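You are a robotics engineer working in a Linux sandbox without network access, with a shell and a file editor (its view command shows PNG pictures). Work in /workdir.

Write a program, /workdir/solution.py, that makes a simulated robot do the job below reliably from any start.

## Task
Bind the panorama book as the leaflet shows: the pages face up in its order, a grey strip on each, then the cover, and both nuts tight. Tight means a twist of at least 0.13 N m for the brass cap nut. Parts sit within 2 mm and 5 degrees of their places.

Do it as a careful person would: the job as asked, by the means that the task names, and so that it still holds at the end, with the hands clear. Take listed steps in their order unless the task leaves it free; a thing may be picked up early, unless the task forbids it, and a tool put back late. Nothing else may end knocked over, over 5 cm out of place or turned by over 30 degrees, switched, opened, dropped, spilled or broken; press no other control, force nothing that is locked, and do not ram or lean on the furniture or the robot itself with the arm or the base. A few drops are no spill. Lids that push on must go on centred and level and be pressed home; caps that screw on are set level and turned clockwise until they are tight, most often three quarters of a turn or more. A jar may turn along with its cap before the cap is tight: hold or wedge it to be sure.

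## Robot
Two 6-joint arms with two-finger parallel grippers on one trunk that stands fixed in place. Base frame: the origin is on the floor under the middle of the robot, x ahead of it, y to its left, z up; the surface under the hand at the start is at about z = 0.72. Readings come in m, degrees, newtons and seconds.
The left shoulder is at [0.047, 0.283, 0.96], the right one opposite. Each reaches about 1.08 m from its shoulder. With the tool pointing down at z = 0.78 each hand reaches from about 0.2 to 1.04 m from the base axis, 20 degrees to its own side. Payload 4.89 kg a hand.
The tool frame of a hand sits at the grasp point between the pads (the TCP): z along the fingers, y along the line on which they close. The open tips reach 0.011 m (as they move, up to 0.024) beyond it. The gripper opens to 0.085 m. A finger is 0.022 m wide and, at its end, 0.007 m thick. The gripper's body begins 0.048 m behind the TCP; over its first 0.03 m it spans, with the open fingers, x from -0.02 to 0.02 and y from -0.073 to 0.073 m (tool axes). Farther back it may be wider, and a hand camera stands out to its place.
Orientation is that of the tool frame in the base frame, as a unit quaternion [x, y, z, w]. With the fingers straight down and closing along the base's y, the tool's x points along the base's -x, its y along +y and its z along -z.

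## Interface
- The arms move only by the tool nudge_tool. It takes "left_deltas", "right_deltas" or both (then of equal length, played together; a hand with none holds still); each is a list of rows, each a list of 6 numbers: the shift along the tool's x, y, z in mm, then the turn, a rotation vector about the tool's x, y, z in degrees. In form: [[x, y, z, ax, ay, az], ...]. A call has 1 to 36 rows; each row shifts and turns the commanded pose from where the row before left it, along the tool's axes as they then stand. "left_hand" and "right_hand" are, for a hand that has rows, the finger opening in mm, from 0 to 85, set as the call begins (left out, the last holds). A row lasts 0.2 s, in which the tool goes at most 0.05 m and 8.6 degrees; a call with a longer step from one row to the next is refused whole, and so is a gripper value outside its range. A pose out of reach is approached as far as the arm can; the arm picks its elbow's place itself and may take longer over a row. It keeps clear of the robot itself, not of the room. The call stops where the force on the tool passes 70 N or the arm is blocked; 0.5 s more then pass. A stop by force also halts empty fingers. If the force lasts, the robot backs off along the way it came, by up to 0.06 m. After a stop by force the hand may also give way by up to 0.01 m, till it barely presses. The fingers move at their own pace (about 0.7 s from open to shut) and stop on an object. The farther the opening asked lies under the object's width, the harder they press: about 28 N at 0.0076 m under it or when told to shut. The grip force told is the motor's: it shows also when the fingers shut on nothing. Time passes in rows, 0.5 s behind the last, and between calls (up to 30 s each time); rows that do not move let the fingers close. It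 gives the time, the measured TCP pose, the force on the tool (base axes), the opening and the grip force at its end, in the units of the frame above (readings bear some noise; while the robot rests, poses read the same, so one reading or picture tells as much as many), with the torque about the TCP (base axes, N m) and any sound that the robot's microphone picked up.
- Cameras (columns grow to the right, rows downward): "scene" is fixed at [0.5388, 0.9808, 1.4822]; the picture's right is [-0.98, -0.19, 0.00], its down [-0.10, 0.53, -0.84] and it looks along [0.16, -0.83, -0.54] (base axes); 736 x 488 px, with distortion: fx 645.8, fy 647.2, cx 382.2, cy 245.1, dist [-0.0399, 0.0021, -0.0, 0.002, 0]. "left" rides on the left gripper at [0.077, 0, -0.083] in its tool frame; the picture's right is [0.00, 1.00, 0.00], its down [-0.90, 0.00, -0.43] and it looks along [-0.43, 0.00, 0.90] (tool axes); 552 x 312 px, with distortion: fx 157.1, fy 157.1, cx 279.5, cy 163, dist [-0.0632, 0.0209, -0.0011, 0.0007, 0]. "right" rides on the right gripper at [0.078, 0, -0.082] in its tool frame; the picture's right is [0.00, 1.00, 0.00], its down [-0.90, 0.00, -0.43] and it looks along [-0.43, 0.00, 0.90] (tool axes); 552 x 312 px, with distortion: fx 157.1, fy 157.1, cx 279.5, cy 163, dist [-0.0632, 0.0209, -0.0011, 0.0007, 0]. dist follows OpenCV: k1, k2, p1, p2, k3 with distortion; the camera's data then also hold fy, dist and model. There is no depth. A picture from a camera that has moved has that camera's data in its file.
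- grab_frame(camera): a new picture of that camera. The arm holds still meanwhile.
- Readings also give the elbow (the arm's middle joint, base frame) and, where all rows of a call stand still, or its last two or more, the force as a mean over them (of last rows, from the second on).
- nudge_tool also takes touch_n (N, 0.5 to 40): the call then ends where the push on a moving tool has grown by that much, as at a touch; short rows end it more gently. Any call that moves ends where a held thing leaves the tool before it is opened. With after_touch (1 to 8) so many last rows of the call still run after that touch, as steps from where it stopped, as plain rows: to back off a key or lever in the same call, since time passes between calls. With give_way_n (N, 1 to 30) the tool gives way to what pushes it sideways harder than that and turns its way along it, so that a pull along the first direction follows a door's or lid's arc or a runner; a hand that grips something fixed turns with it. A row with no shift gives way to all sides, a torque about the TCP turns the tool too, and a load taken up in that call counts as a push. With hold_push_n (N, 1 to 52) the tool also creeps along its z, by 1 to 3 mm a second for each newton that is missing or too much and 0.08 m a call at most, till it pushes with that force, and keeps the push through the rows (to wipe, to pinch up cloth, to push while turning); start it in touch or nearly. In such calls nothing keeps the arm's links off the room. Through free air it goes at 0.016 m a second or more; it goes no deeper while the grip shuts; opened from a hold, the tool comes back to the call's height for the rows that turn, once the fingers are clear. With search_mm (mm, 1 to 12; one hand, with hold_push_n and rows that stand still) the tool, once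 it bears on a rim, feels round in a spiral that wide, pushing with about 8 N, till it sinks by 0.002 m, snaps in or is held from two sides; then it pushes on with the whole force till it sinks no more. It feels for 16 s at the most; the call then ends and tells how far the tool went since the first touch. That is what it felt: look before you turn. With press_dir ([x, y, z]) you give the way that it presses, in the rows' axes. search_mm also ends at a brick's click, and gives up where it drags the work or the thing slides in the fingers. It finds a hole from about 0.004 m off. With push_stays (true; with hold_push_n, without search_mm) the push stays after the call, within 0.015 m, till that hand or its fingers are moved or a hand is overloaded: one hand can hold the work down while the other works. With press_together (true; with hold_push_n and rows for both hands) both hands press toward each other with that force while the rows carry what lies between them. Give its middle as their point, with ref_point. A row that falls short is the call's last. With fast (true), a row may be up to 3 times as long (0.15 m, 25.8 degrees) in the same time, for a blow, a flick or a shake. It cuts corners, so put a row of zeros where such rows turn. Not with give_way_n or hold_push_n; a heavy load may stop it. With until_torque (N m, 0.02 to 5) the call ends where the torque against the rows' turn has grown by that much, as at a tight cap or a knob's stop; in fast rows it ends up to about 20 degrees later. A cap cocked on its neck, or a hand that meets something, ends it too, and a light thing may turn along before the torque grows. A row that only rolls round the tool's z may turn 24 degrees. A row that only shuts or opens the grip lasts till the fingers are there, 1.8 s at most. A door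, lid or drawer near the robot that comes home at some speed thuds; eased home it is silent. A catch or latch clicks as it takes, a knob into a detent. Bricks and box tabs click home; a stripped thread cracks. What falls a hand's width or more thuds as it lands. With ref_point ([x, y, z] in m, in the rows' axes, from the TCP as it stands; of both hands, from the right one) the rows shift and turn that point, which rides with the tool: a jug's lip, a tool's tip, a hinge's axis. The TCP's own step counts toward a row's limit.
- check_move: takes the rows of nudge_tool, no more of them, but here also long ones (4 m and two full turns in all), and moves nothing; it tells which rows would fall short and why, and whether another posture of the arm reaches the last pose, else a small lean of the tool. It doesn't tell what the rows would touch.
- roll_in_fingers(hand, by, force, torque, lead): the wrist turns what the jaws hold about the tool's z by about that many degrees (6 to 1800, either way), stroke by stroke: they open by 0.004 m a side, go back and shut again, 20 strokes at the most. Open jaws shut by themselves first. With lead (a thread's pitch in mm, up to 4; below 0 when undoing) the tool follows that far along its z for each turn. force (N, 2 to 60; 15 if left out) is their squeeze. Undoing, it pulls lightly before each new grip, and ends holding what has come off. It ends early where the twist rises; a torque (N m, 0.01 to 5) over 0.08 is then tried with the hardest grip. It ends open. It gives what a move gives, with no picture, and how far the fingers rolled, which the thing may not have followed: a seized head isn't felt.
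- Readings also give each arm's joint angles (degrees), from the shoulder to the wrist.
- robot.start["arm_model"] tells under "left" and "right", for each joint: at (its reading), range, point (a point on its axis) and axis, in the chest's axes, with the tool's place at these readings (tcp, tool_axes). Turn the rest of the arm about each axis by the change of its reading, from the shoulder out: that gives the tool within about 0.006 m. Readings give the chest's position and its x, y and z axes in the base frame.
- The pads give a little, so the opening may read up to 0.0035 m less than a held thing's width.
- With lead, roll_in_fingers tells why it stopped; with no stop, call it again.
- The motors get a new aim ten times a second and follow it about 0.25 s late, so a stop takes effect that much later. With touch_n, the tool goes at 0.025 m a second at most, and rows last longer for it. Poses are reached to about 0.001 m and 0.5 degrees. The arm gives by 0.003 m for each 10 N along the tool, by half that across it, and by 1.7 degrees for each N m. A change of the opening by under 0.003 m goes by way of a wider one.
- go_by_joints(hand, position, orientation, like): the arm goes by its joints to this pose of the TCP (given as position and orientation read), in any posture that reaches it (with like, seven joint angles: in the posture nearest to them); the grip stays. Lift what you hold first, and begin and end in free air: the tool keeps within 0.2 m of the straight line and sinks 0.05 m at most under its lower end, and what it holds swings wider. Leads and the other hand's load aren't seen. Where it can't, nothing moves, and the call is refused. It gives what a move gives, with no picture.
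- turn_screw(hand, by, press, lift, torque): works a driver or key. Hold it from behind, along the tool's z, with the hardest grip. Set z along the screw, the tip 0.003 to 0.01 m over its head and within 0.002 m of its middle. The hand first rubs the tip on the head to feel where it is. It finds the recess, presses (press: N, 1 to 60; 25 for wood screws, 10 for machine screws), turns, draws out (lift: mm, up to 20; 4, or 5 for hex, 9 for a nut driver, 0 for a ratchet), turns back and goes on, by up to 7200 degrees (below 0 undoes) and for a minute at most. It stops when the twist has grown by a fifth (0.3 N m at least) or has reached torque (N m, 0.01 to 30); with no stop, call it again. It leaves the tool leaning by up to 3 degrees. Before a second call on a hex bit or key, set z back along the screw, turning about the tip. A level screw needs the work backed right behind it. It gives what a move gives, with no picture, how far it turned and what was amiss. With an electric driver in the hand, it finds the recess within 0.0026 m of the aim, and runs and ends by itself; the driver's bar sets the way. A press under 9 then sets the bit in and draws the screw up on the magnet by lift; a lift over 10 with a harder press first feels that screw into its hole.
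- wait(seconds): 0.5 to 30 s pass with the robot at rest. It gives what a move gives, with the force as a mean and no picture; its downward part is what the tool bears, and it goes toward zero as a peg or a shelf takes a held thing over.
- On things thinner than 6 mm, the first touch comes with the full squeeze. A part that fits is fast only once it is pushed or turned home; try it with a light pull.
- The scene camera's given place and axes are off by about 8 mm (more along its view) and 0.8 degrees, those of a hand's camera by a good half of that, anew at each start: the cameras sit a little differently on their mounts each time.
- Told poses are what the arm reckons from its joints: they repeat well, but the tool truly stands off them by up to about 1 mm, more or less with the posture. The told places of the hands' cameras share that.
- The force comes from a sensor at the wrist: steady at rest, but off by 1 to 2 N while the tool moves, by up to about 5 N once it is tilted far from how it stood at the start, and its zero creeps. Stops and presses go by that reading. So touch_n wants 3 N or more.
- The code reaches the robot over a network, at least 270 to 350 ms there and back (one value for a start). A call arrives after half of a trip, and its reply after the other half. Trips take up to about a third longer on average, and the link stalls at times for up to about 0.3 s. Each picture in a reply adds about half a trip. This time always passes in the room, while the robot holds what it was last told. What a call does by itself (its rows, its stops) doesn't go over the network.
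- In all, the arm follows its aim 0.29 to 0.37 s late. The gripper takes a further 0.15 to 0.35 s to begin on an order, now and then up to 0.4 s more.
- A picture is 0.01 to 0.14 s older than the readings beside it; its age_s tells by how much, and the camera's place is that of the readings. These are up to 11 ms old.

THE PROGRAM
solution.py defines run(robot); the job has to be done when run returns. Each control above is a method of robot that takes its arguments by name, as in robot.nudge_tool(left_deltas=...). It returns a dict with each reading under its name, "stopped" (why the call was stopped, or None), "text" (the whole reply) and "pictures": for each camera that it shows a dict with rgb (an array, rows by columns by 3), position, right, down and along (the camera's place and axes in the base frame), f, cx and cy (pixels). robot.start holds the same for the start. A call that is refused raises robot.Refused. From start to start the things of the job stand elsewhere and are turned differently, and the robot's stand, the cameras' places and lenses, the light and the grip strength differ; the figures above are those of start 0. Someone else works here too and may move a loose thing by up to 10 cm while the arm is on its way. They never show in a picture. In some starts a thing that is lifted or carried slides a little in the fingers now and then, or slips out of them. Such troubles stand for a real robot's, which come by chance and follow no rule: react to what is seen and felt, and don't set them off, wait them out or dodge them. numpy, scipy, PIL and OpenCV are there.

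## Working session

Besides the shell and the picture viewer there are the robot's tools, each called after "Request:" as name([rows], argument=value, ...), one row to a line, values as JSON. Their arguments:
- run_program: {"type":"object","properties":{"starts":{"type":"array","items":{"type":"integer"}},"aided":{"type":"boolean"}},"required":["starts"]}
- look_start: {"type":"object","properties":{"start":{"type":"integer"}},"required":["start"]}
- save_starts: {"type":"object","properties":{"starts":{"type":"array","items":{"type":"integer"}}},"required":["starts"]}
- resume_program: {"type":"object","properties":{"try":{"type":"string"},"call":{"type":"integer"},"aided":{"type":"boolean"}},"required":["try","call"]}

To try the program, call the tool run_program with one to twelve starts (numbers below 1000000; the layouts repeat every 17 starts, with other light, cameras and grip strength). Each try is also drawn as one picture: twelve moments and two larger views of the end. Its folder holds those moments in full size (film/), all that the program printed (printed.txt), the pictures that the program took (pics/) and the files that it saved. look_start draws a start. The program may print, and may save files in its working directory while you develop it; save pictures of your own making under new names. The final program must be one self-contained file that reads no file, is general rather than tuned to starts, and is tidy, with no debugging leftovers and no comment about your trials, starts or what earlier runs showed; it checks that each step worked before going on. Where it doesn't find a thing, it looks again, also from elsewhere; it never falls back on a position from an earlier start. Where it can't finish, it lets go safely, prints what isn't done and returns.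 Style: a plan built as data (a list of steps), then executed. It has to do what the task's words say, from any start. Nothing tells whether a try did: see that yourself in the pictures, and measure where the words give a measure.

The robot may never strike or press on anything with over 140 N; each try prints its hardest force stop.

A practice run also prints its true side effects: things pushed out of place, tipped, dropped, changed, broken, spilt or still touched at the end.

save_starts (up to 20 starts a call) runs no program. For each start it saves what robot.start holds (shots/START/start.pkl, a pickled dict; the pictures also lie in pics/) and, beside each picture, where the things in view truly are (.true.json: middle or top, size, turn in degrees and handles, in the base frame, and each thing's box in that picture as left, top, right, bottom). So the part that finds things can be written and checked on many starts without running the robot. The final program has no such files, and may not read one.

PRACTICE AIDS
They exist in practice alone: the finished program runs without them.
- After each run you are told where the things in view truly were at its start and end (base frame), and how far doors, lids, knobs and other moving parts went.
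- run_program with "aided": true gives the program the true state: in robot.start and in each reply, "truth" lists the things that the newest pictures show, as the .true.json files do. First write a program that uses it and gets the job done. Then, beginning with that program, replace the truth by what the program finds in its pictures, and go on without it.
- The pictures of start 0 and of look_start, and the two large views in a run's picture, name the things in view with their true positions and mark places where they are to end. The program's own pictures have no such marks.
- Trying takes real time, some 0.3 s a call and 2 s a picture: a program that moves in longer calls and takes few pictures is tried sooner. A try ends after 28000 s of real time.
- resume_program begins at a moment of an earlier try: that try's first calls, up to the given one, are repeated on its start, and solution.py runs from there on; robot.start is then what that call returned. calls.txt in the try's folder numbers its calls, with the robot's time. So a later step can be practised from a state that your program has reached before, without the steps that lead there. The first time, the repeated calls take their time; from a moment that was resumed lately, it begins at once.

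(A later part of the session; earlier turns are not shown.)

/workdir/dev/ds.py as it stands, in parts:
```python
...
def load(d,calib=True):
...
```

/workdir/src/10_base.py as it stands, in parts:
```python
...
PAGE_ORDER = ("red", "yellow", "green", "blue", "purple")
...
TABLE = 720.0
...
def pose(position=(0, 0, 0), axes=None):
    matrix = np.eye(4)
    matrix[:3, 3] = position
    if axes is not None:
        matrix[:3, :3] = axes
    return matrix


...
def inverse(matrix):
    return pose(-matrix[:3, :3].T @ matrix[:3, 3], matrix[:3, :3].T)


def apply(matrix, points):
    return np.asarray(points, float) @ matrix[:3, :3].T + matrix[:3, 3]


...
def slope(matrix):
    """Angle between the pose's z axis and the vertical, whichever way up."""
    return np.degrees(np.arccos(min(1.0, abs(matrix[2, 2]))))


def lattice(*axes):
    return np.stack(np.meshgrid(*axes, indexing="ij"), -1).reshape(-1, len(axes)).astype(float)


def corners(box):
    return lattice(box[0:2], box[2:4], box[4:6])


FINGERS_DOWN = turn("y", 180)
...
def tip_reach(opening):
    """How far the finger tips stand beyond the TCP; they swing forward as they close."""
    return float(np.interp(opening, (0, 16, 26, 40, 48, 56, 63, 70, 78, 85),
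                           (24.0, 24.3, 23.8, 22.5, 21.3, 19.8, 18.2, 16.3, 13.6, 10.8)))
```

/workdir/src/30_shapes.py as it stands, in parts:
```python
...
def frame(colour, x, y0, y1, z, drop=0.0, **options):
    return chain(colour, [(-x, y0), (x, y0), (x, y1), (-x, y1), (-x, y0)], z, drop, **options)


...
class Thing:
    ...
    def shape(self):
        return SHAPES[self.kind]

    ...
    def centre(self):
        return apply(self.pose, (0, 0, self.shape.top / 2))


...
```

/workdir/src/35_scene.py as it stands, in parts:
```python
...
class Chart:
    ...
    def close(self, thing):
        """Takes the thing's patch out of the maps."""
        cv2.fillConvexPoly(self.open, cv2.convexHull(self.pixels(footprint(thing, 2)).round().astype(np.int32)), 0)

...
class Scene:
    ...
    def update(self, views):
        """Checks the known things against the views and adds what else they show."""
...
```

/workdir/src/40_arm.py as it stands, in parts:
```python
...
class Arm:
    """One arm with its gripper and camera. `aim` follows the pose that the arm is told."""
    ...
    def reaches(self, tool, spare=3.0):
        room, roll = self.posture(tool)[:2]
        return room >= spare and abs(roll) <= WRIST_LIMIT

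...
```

View /workdir/v/map0.png

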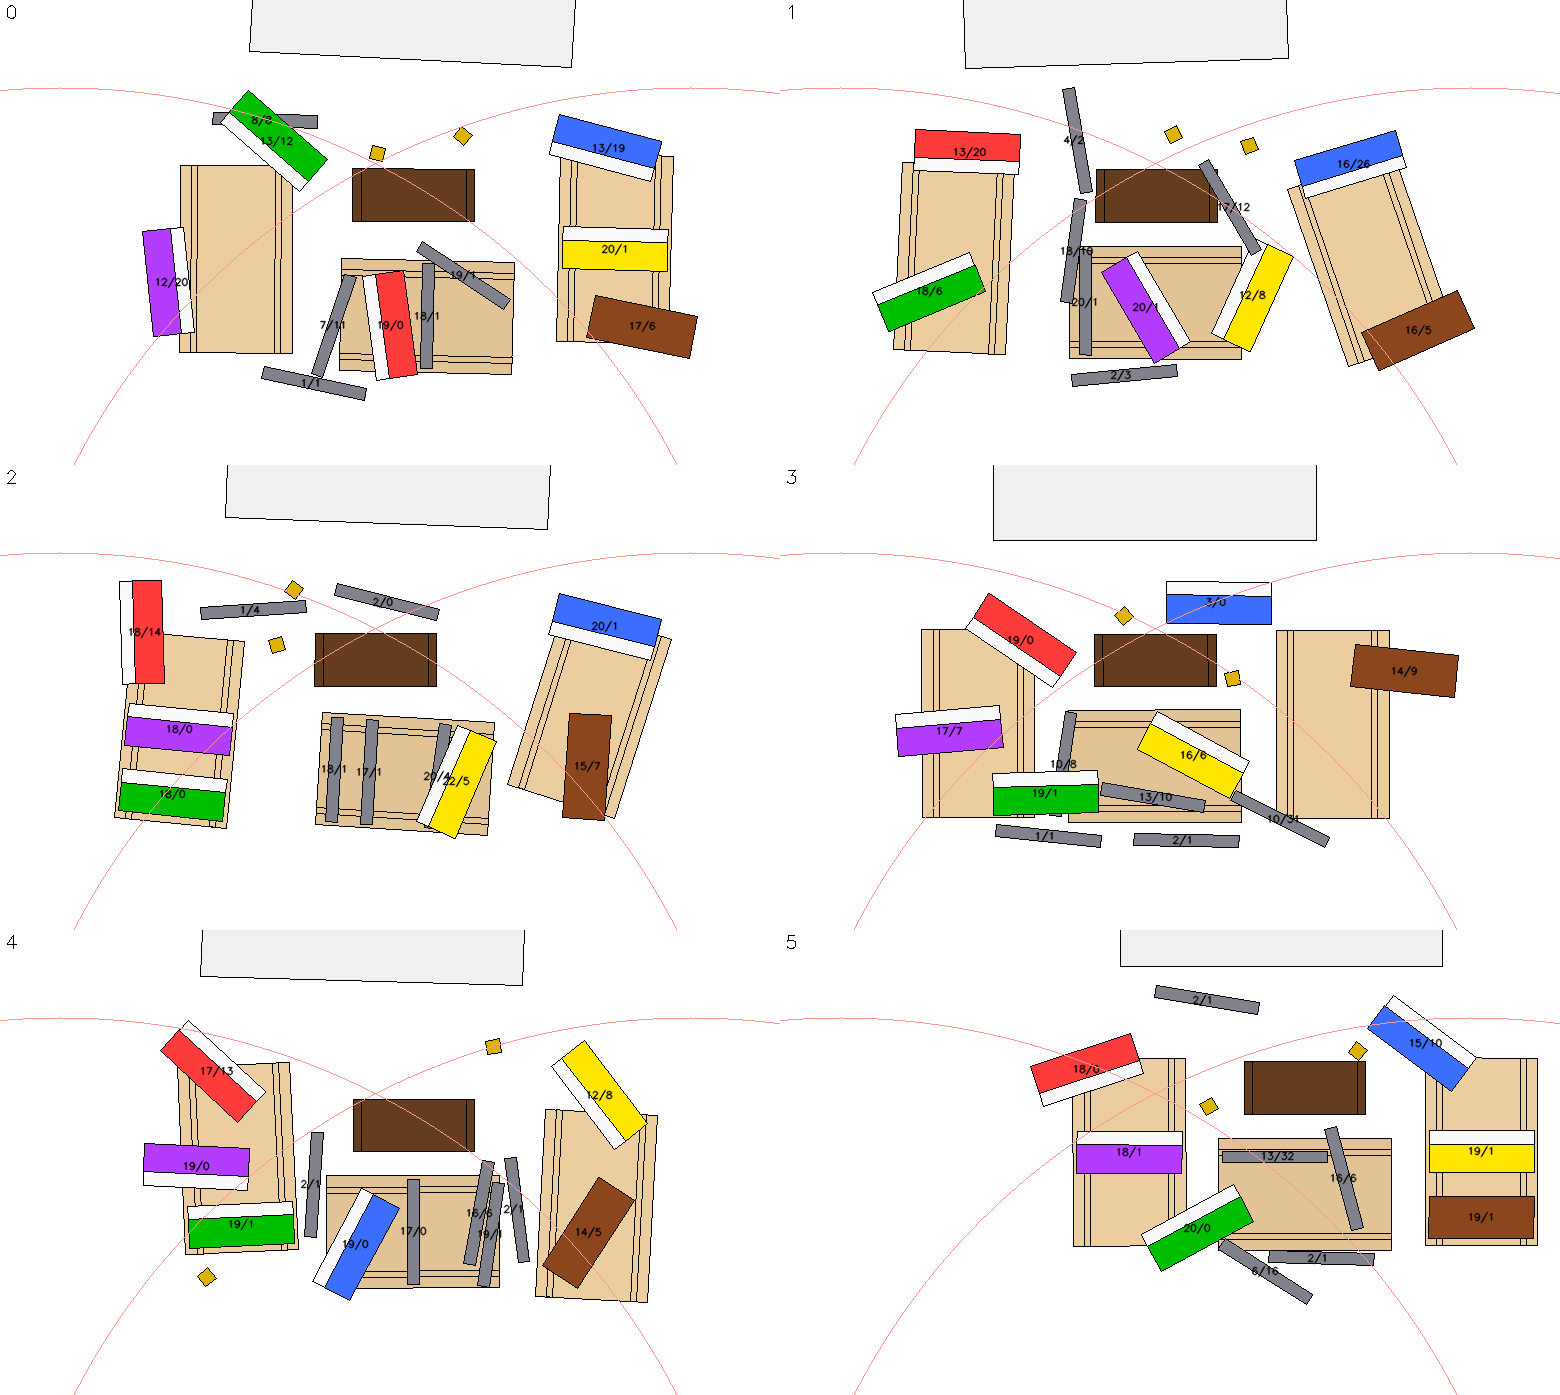

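View /workdir/v/map1.png

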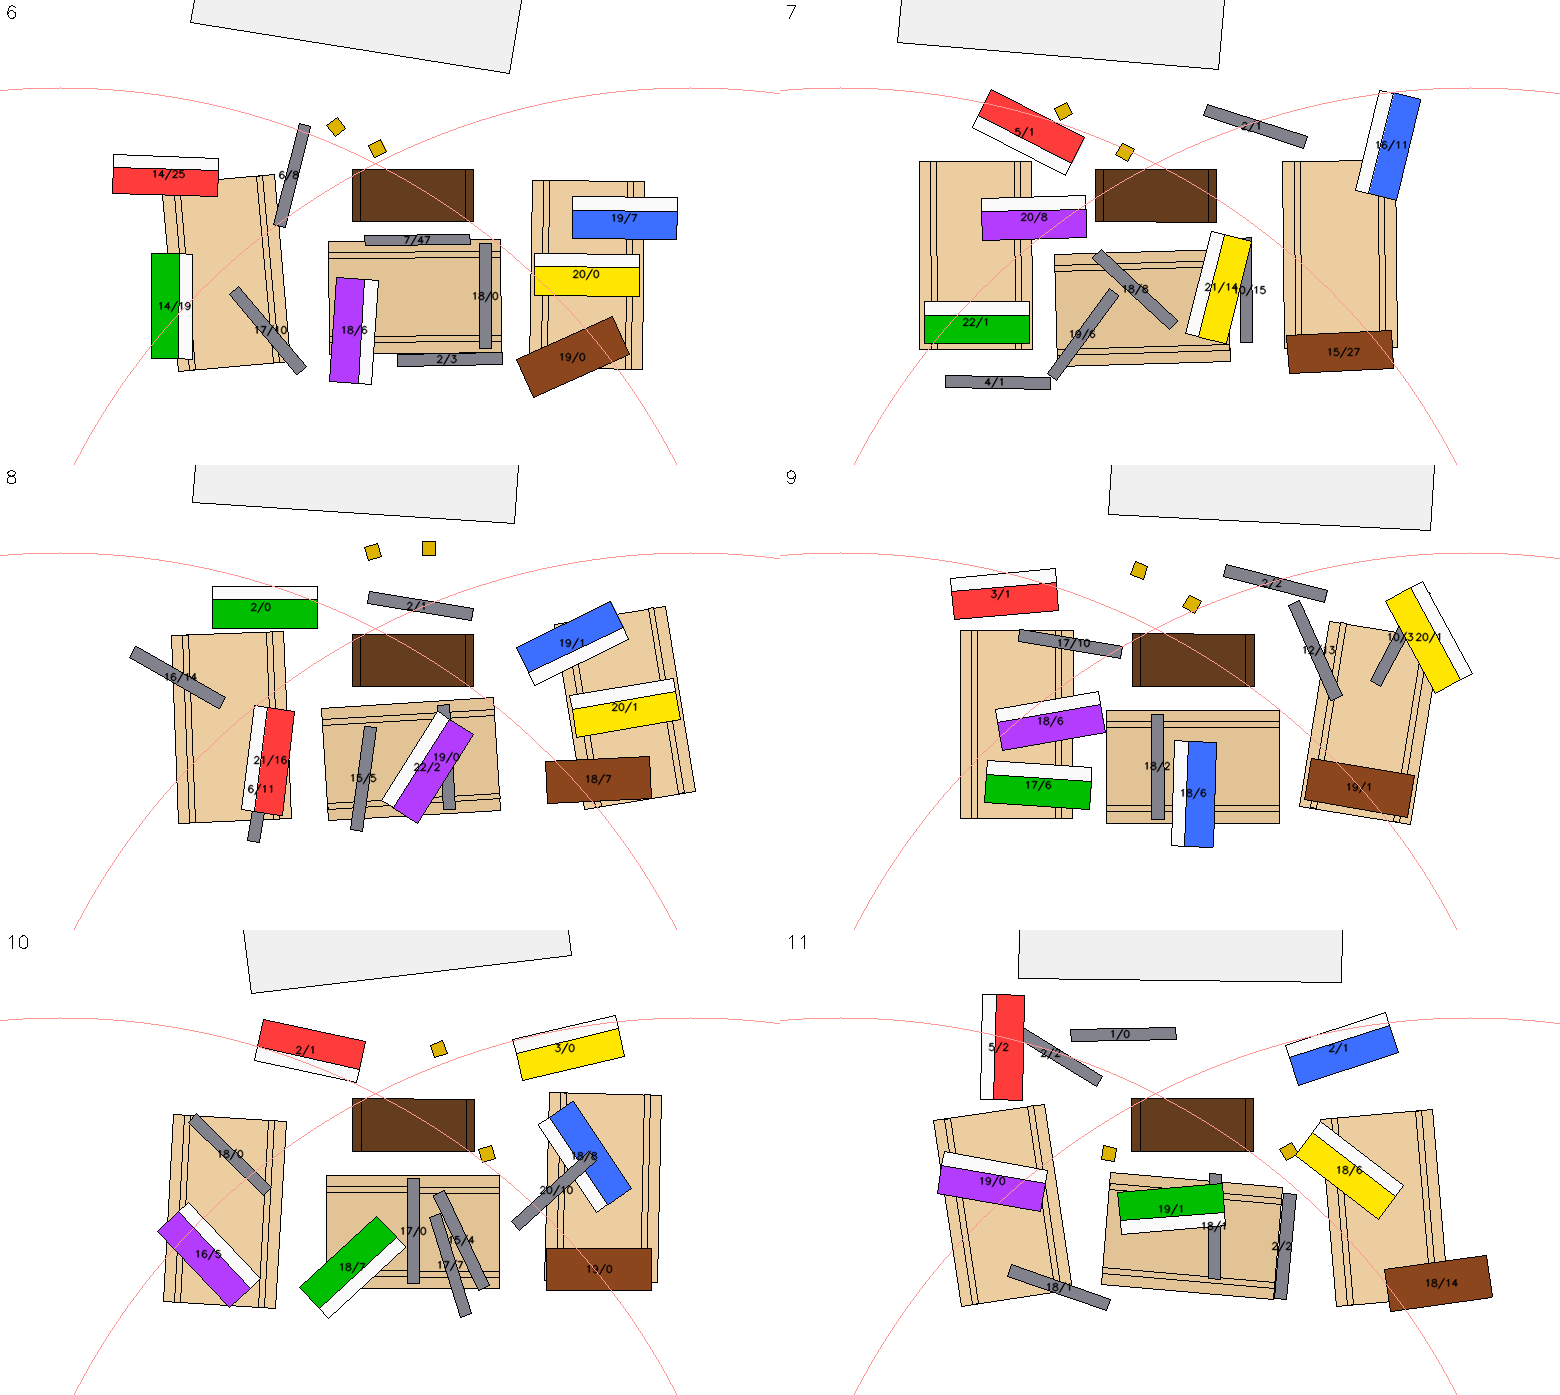

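View /workdir/v/map2.png

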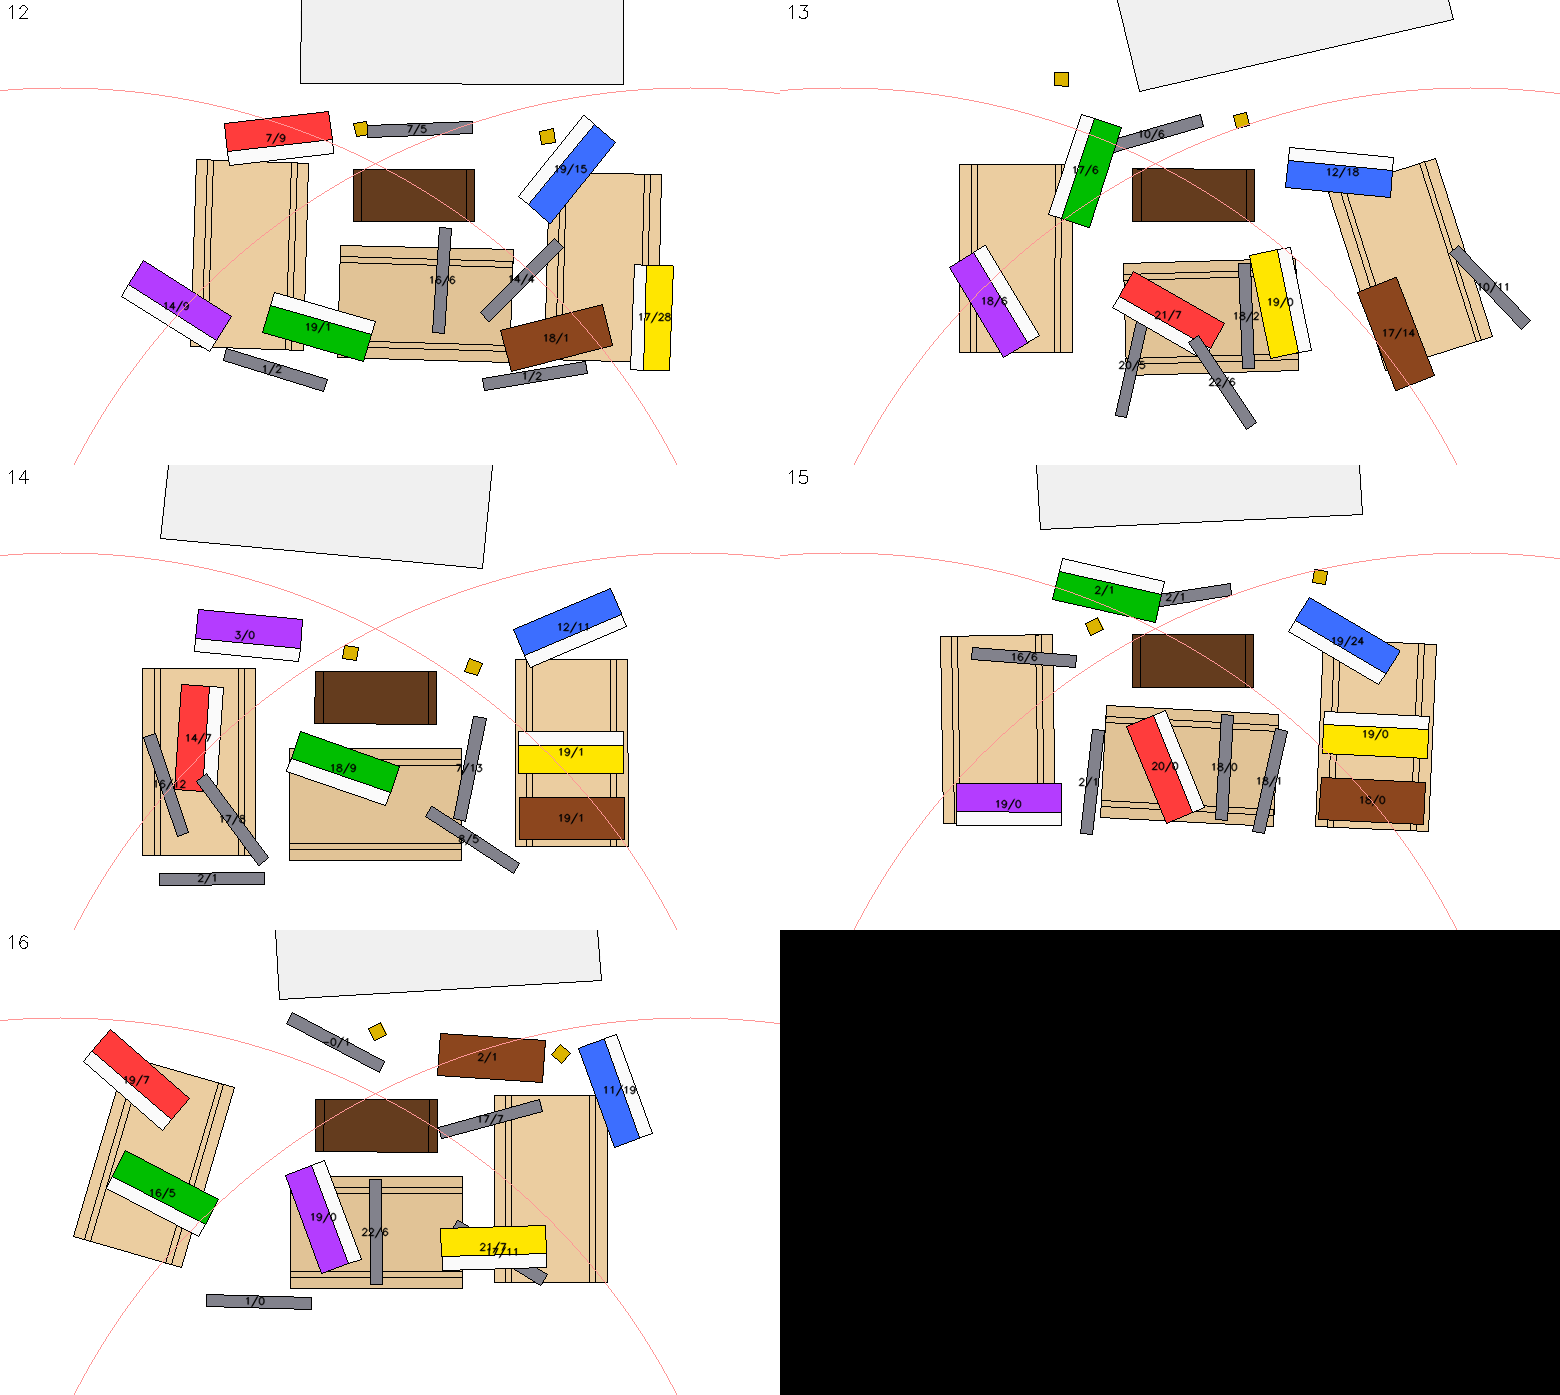

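```bash
cd /workdir; python3 - <<'EOF'
import json,glob
t=json.load(open('shots/2/pics/000_scene.true.json'))
print(type(t)); 
for x in (t if isinstance(t,list) else t['things']): print(x)
EOF
ls runs/007_start19; sed -n 1,12p runs/007_start19/calls.txt | cut -c1-220
```

```text
<class 'dict'>
{'name': 'red album page', 'centre': [0.877, 0.312, 0.74], 'size': [0.14, 0.056, 0.006], 'yaw': 2.0, 'tilt': 13, 'foot_top_z': [0.72, 0.759], 'box': [247, 352, 331, 382]}
{'name': 'spacer strip', 'centre': [0.694, 0.055, 0.739], 'size': [0.14, 0.016, 0.004], 'yaw': -3.0, 'tilt': 0, 'foot_top_z': [0.737, 0.74], 'box': [404, 295, 474, 323]}
{'name': 'yellow album page', 'centre': [0.677, -0.109, 0.742], 'size': [0.14, 0.056, 0.006], 'yaw': -23.0, 'tilt': 4, 'foot_top_z': [0.736, 0.748], 'box': [440, 252, 507, 284]}
{'name': 'spacer strip', 'centre': [0.691, 0.008, 0.739], 'size': [0.14, 0.016, 0.004], 'yaw': -3.0, 'tilt': 0, 'foot_top_z': [0.737, 0.74], 'box': [415, 283, 483, 309]}
{'name': 'green album page', 'centre': [0.661, 0.27, 0.74], 'size': [0.14, 0.056, 0.006], 'yaw': -96.0, 'tilt': 0, 'foot_top_z': [0.737, 0.742], 'box': [378, 357, 447, 424]}
{'name': 'spacer strip', 'centre': [0.907, 0.163, 0.722], 'size': [0.14, 0.016, 0.004], 'yaw': 94.0, 'tilt': 0, 'foot_top_z': [0.72, 0.723], 'box': [296, 297, 334, 344]}
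{'name': 'blue album page', 'centre': [0.884, -0.307, 0.74], 'size': [0.14, 0.056, 0.006], 'yaw': 76.0, 'tilt': 0, 'foot_top_z': [0.737, 0.742], 'box': [391, 188, 435, 220]}
{'name': 'spacer strip', 'centre': [0.685, -0.084, 0.739], 'size': [0.14, 0.016, 0.004], 'yaw': -8.0, 'tilt': 0, 'foot_top_z': [0.737, 0.741], 'box': [435, 259, 498, 284]}
{'name': 'purple album page', 'centre': [0.748, 0.261, 0.74], 'size': [0.14, 0.056, 0.006], 'yaw': -96.0, 'tilt': 0, 'foot_top_z': [0.737, 0.742], 'box': [332, 340, 402, 403]}
{'name': 'spacer strip', 'centre': [0.917, -0.016, 0.722], 'size': [0.14, 0.016, 0.004], 'yaw': 76.0, 'tilt': 0, 'foot_top_z': [0.72, 0.723], 'box': [328, 253, 375, 286]}
{'name': 'front album cover', 'centre': [0.697, -0.283, 0.735], 'size': [0.14, 0.056, 0.004], 'yaw': 176.0, 'tilt': 7, 'foot_top_z': [0.728, 0.742], 'box': [455, 220, 520, 240]}
{'name': 'brass cap nut', 'centre': [0.861, 0.132, 0.726], 'size': [0.018, 0.018, 0.012], 'yaw': -73.0, 'tilt': 0, 'foot_top_z': [0.72, 0.731], 'box': [339, 310, 348, 319]}
{'name': 'brass cap nut', 'centre': [0.935, 0.108, 0.726], 'size': [0.018, 0.018, 0.012], 'yaw': 54.0, 'tilt': 0, 'foot_top_z': [0.72, 0.731], 'box': [313, 294, 321, 303]}
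{'name': 'cover rest', 'centre': [0.771, -0.287, 0.728], 'size': [0.15, 0.25, 0.017], 'yaw': -108.0, 'tilt': 0, 'foot_top_z': [0.72, 0.737], 'box': [398, 205, 519, 252]}
{'name': 'page rest', 'centre': [0.748, 0.261, 0.728], 'size': [0.15, 0.25, 0.017], 'yaw': -96.0, 'tilt': 0, 'foot_top_z': [0.72, 0.737], 'box': [285, 327, 452, 435]}
{'name': 'strip rest', 'centre': [0.688, -0.039, 0.728], 'size': [0.15, 0.23, 0.017], 'yaw': -3.0, 'tilt': 0, 'foot_top_z': [0.72, 0.737], 'box': [399, 250, 510, 335]}
calls.txt
film
film.png
out.txt
pics
printed.txt
rec.pkl
solution.py
1 3.0 s nudge_tool
2 5.2 s nudge_tool
3 5.5 s grab_frame
4 7.6 s nudge_tool
5 7.9 s grab_frame
6 9.7 s nudge_tool
7 9.9 s grab_frame
8 12.6 s nudge_tool
9 12.8 s grab_frame
10 14.6 s nudge_tool
11 14.9 s grab_frame
12 16.7 s nudge_tool
```

```bash
cd /workdir; cat > src/45_grasps.py <<'EOF'

# ------------------------------------------------------------------------------------ grasps

def gripper_points(opening, closed=None):
    """Points on the gripper's underside in the tool frame, over all the way that its fingers close."""
    closed = opening if closed is None else closed
    tip, half = tip_reach(closed), opening / 2
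    finger = np.vstack([lattice(np.linspace(-11, 11, 5), np.linspace(closed / 2, half + 7.5, 4), [tip]),
                        lattice((-11, 0, 11), (half, half + 7.5), (tip - 7, tip - 14)),
                        lattice((-15, 0, 15), (half + 10, half + 20), (tip - 22, tip - 34)),
                        lattice((-20, 20), (12, 42, 73), [-45])])
    return np.vstack([finger, finger * (1, -1, 1), lattice((60, 97), (-20, 0, 20), (-58, -100))])


def stacked(axes, positions):
    places = np.tile(np.eye(4), (len(axes), 1, 1))
    places[:, :3, :3], places[:, :3, 3] = axes, positions
    return places


class Relief:
    """How high the things on the table stand, mm by mm."""

    ORIGIN, SIZE = np.array([400, -800]), np.array([900, 1600])

    def __init__(self, things):
        heights = np.full(self.SIZE, TABLE, np.float32)
        for thing in things:
            normal = thing.pose[:3, 2]
            for box in thing.shape.solids:
                points = apply(thing.pose, corners(box)) - (*self.ORIGIN, 0)
                low, high = (np.clip(bound[:2].round().astype(int), 0, self.SIZE) for bound in (points.min(0), points.max(0) + 1))
                if np.all(high > low):
                    outline = cv2.convexHull(((points[:, :2] - low)[:, ::-1] * 16).astype(np.int32))
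                    inside = cv2.fillConvexPoly(np.zeros(high - low, np.uint8), outline, 1, shift=4)
                    cells = lattice(*map(range, low, high)).reshape(*(high - low), 2)
                    top = np.minimum(points[1, 2] - (cells - points[1, :2]) @ normal[:2] / normal[2], points[:, 2].max())
                    window = heights[low[0]:high[0], low[1]:high[1]]
                    window[:] = np.maximum(window, inside * top)
        self.maps = {0: heights}

    def room(self, places, points, margin):
        """For each pose, how far the lowest of the points stays above all that is within the margin."""
        if margin not in self.maps:
            disc = np.linalg.norm(lattice(*[range(-margin, margin + 1)] * 2), axis=1) < margin + 0.5
            self.maps[margin] = cv2.dilate(self.maps[0], disc.reshape(2 * margin + 1, -1).astype(np.uint8))
        places = np.float32(places)
        x, y, z = (places[..., axis, :3] @ np.float32(points).T + places[..., axis, 3:] for axis in range(3))
        rows, columns = (np.clip(c - first + 0.5, 0, size - 1).astype(int) for c, first, size in zip((x, y), self.ORIGIN, self.SIZE))
        return (z - self.maps[margin][rows, columns]).min(-1)


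@dataclass
class Span:
    """Two opposite edges to take a part by: their y, their heights, and how low the tips should go."""
    sides: tuple
    tops: tuple
    level: float
    cost: float = 0.0


SPANS = {colour: [Span((-Y, Y), (PAGE, HINGE), -1.5), Span((-Y, 10), (PAGE, PAGE), HINGE, 1.0)] for colour in PAGE_ORDER}
SPANS.update(strip=[Span((-8, 8), (STRIP, STRIP), -1.5)], cover=[Span((-Y, Y), (COVER, COVER), -1.5)],
             nut=[Span((-NUT_RADIUS, NUT_RADIUS), (NUT, NUT), 3.0)])
# The gap between a pad and the part on the way down, the margin kept to other things, and the cost.
APPROACHES = ((5.0, 4, 0.0), (3.0, 2, 0.8), (1.5, 1, 2.5), (1.2, 0, 6.0))


@dataclass
class Grasp:
    thing: Thing
    tool: np.ndarray
    width: float
    opening: float
    bite: float
    lands: bool
    cost: float

    @property
    def hold(self):
        """The part's pose in the tool frame."""
        return inverse(self.tool) @ self.thing.pose


def grasps(thing, relief):
    """The ways to take a thing without touching others, the best first."""
    if thing.kind == "nut":
        grid = lattice([0], range(0, 360, 10), (0, -6, 6, -12, 12), range(-40, 41, 8), [0])
    else:
        rolls = np.r_[0, -5, 5, -10, 10, np.degrees(np.arctan2(-thing.pose[2, 1], thing.pose[2, 2])) * np.array([0.75, 1])]
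        grid = lattice(range(-60, 61, 5), [0], rolls, range(-40, 41, 8), (0, 180))
    offset, spin, roll, pitch, flip = grid.T
    spun = Rotation.from_euler("z", spin, degrees=True)
    axes = (spun * Rotation.from_euler("XYZ", np.c_[roll, pitch, flip], degrees=True)).as_matrix() @ FINGERS_DOWN[:3, :3]
    along = axes[:, :, 2]
    lean = np.degrees(np.arccos(-along @ thing.pose[2, :3]))
    corner = np.abs(np.tan(np.radians(pitch))) * (thing.kind != "nut")
    found = []
    for span, (gap, margin, tightness) in itertools.product(SPANS[thing.kind], APPROACHES):
        def point(y, z):
            return spun.apply(np.c_[offset, np.full((len(offset), 2), (y, z))])

        middle = point(np.mean(span.sides), (np.mean(span.tops) + max(span.level, 0)) / 2)

        def depth(y, z):
            return np.sum((point(y, z) - middle) * along, 1)

        if span.level == HINGE:
            wanted = depth(span.sides[1], HINGE) - 11 * corner - (gap + 7.5) * np.sin(np.radians(np.maximum(-roll, 0)))
        else:
            wanted = np.maximum(*(depth(y, span.level) for y in span.sides)) - 7 * corner
        widths = np.ptp(span.sides) * np.cos(np.radians(roll)) + (min(span.tops) - max(span.level, 0)) * np.abs(np.sin(np.radians(roll)))
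        reached, room, tools = wanted.copy(), np.zeros(len(grid)), np.zeros((len(grid), 4, 4))
        for width in np.unique(widths):
            chosen = np.flatnonzero((widths == width) & (lean < 45))
            points = gripper_points(width + 2 * gap, width)
            for _ in range(3):
                reached[chosen] += np.minimum(room[chosen], 0) / np.cos(np.radians(lean[chosen]))
                tools[chosen] = thing.pose @ stacked(axes[chosen], middle[chosen] + (reached[chosen, None] - tip_reach(width)) * along[chosen])
                room[chosen] = relief.room(tools[chosen], points, margin)
        bites = np.array([(reached + 7 * corner - depth(y, top)) * -along[:, 2] for y, top in zip(span.sides, span.tops)])
        bite = bites.min(0) / (2.5 if thing.kind == "nut" else 1)
        costs = (span.cost + tightness + (offset / 32) ** 2 + (pitch / 22) ** 2 + (lean / 40) ** 2 + np.minimum((roll / 7) ** 2, 5 + np.abs(roll) / 8)
                 + 0.8 * np.maximum(3.3 - bite, 0) ** 2)
        for k in np.flatnonzero((lean < 45) & (room > -0.2) & (bite > 1.0) & (bites.max(0) < 32)):
            found.append(Grasp(thing, tools[k], widths[k], widths[k] + 2 * gap, bites[:, k].min(), room[k] < 1 or span.level == HINGE, costs[k]))
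    return sorted(found, key=lambda grasp: grasp.cost)
EOF
cd dev; cat > t15.py <<'EOF'
from ds import *
class FakeRobot: pass
r=FakeRobot(); r.start=pickle.load(open('/workdir/shots/0/start.pkl','rb'))
arms={s:Arm(r,s) for s in ('left','right')}
R=pickle.load(open('cache/ref.pkl','rb'))
def descr(g):
    h=inverse(g.hold); e=Rotation.from_matrix(h[:3,:3]@FINGERS_DOWN[:3,:3]).as_euler('XYZ',degrees=True); tip=apply(h,(0,0,tip_reach(g.width)))
    return 'c%.1f x%.0f r%.0f p%.0f w%.0f gap%.1f bite%.1f'%(g.cost,tip[0],e[0],e[1],g.width,(g.opening-g.width)/2,g.bite)
if __name__=='__main__':
  for s in range(17):
    things=[Thing(*t) for t in R[s]]; out=[]; t0=time.time()
    for t in things:
        if t.kind not in SPANS: continue
        G=grasps(t,Relief([x for x in things if x is not t]))
        g=next((g for g in G if any(a.reaches(g.tool) for a in arms.values())),None)
        if g is None or g.cost>2.4: out.append('%s%s t%.0f: %s'%(t.kind,t.centre.round(),slope(t.pose),descr(g) if g else 'NONE %d'%len(G)))
    print(s,'%.0fs'%(time.time()-t0),' | '.join(out))
EOF
python3 t15.py
```

```text
0 2s strip[940. 147. 728.] t8: c5.0 x-60 r0 p-24 w16 gap5.0 bite4.2
1 2s blue[ 882. -260.  736.] t26: c2.6 x-10 r-10 p-0 w55 gap5.0 bite2.6
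2 2s strip[686. -83. 740.] t4: NONE 0
3 2s strip[657.   3. 733.] t10: c5.3 x55 r-0 p8 w16 gap5.0 bite1.7
4 2s strip[ 723. -138.  736.] t6: c2.6 x-45 r-0 p-16 w16 gap5.0 bite3.0
5 2s strip[1007.  -68.  722.] t1: NONE 1234 | strip[ 663. -221.  722.] t1: NONE 0 | strip[ 798. -159.  733.] t32: NONE 0
6 2s strip[ 621. -100.  722.] t3: NONE 0 | strip[781. -56. 727.] t47: NONE 0
7 2s strip[ 714. -121.  730.] t15: c5.7 x-60 r0 p8 w16 gap3.0 bite2.1 | cover[ 631. -247.  735.] t27: c5.6 x30 r-10 p-0 w56 gap3.0 bite1.9
8 2s green[911. 147. 722.] t0: c3.0 x45 r-0 p-0 w38 gap5.0 bite3.5 | strip[668. 152. 726.] t11: c3.1 x50 r-0 p16 w16 gap5.0 bite3.2 | strip[711. -95. 739.] t0: c6.4 x-60 r5 p-24 w16 gap3.0 bite3.2
9 2s 
10 2s red[940.  87. 722.] t1: c8.2 x-51 r-0 p-24 w38 gap5.0 bite1.3 | strip[ 686. -115.  735.] t4: c3.0 x45 r-0 p8 w16 gap3.0 bite3.1
11 2s strip[ 679. -173.  722.] t2: NONE 0 | strip[962.  43. 721.] t0: c7.8 x56 r-0 p24 w16 gap5.0 bite1.3
12 2s red[916. 129. 727.] t9: c2.6 x35 r-0 p8 w38 gap5.0 bite2.9 | strip[ 599. -213.  721.] t2: c3.3 x-50 r-2 p-0 w16 gap5.0 bite2.3 | nut[929.  19. 726.] t0: c6.7 x1 r14 p-8 w18 gap1.2 bite7.8
13 2s 
14 2s 
15 2s strip[678.  84. 722.] t1: c4.3 x60 r0 p-0 w16 gap3.0 bite3.3 | strip[924. -32. 722.] t1: c3.9 x1 r-1 p24 w16 gap5.0 bite1.6
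16 2s strip[951.  53. 720.] t1: NONE 586 | strip[ 670. -165.  737.] t11: c8.6 x60 r10 p16 w16 gap3.0 bite2.0/workdir/src/45_grasps.py:96: RuntimeWarning: invalid value encountered in arccos
  lean = np.degrees(np.arccos(-along @ thing.pose[2, :3]))
```

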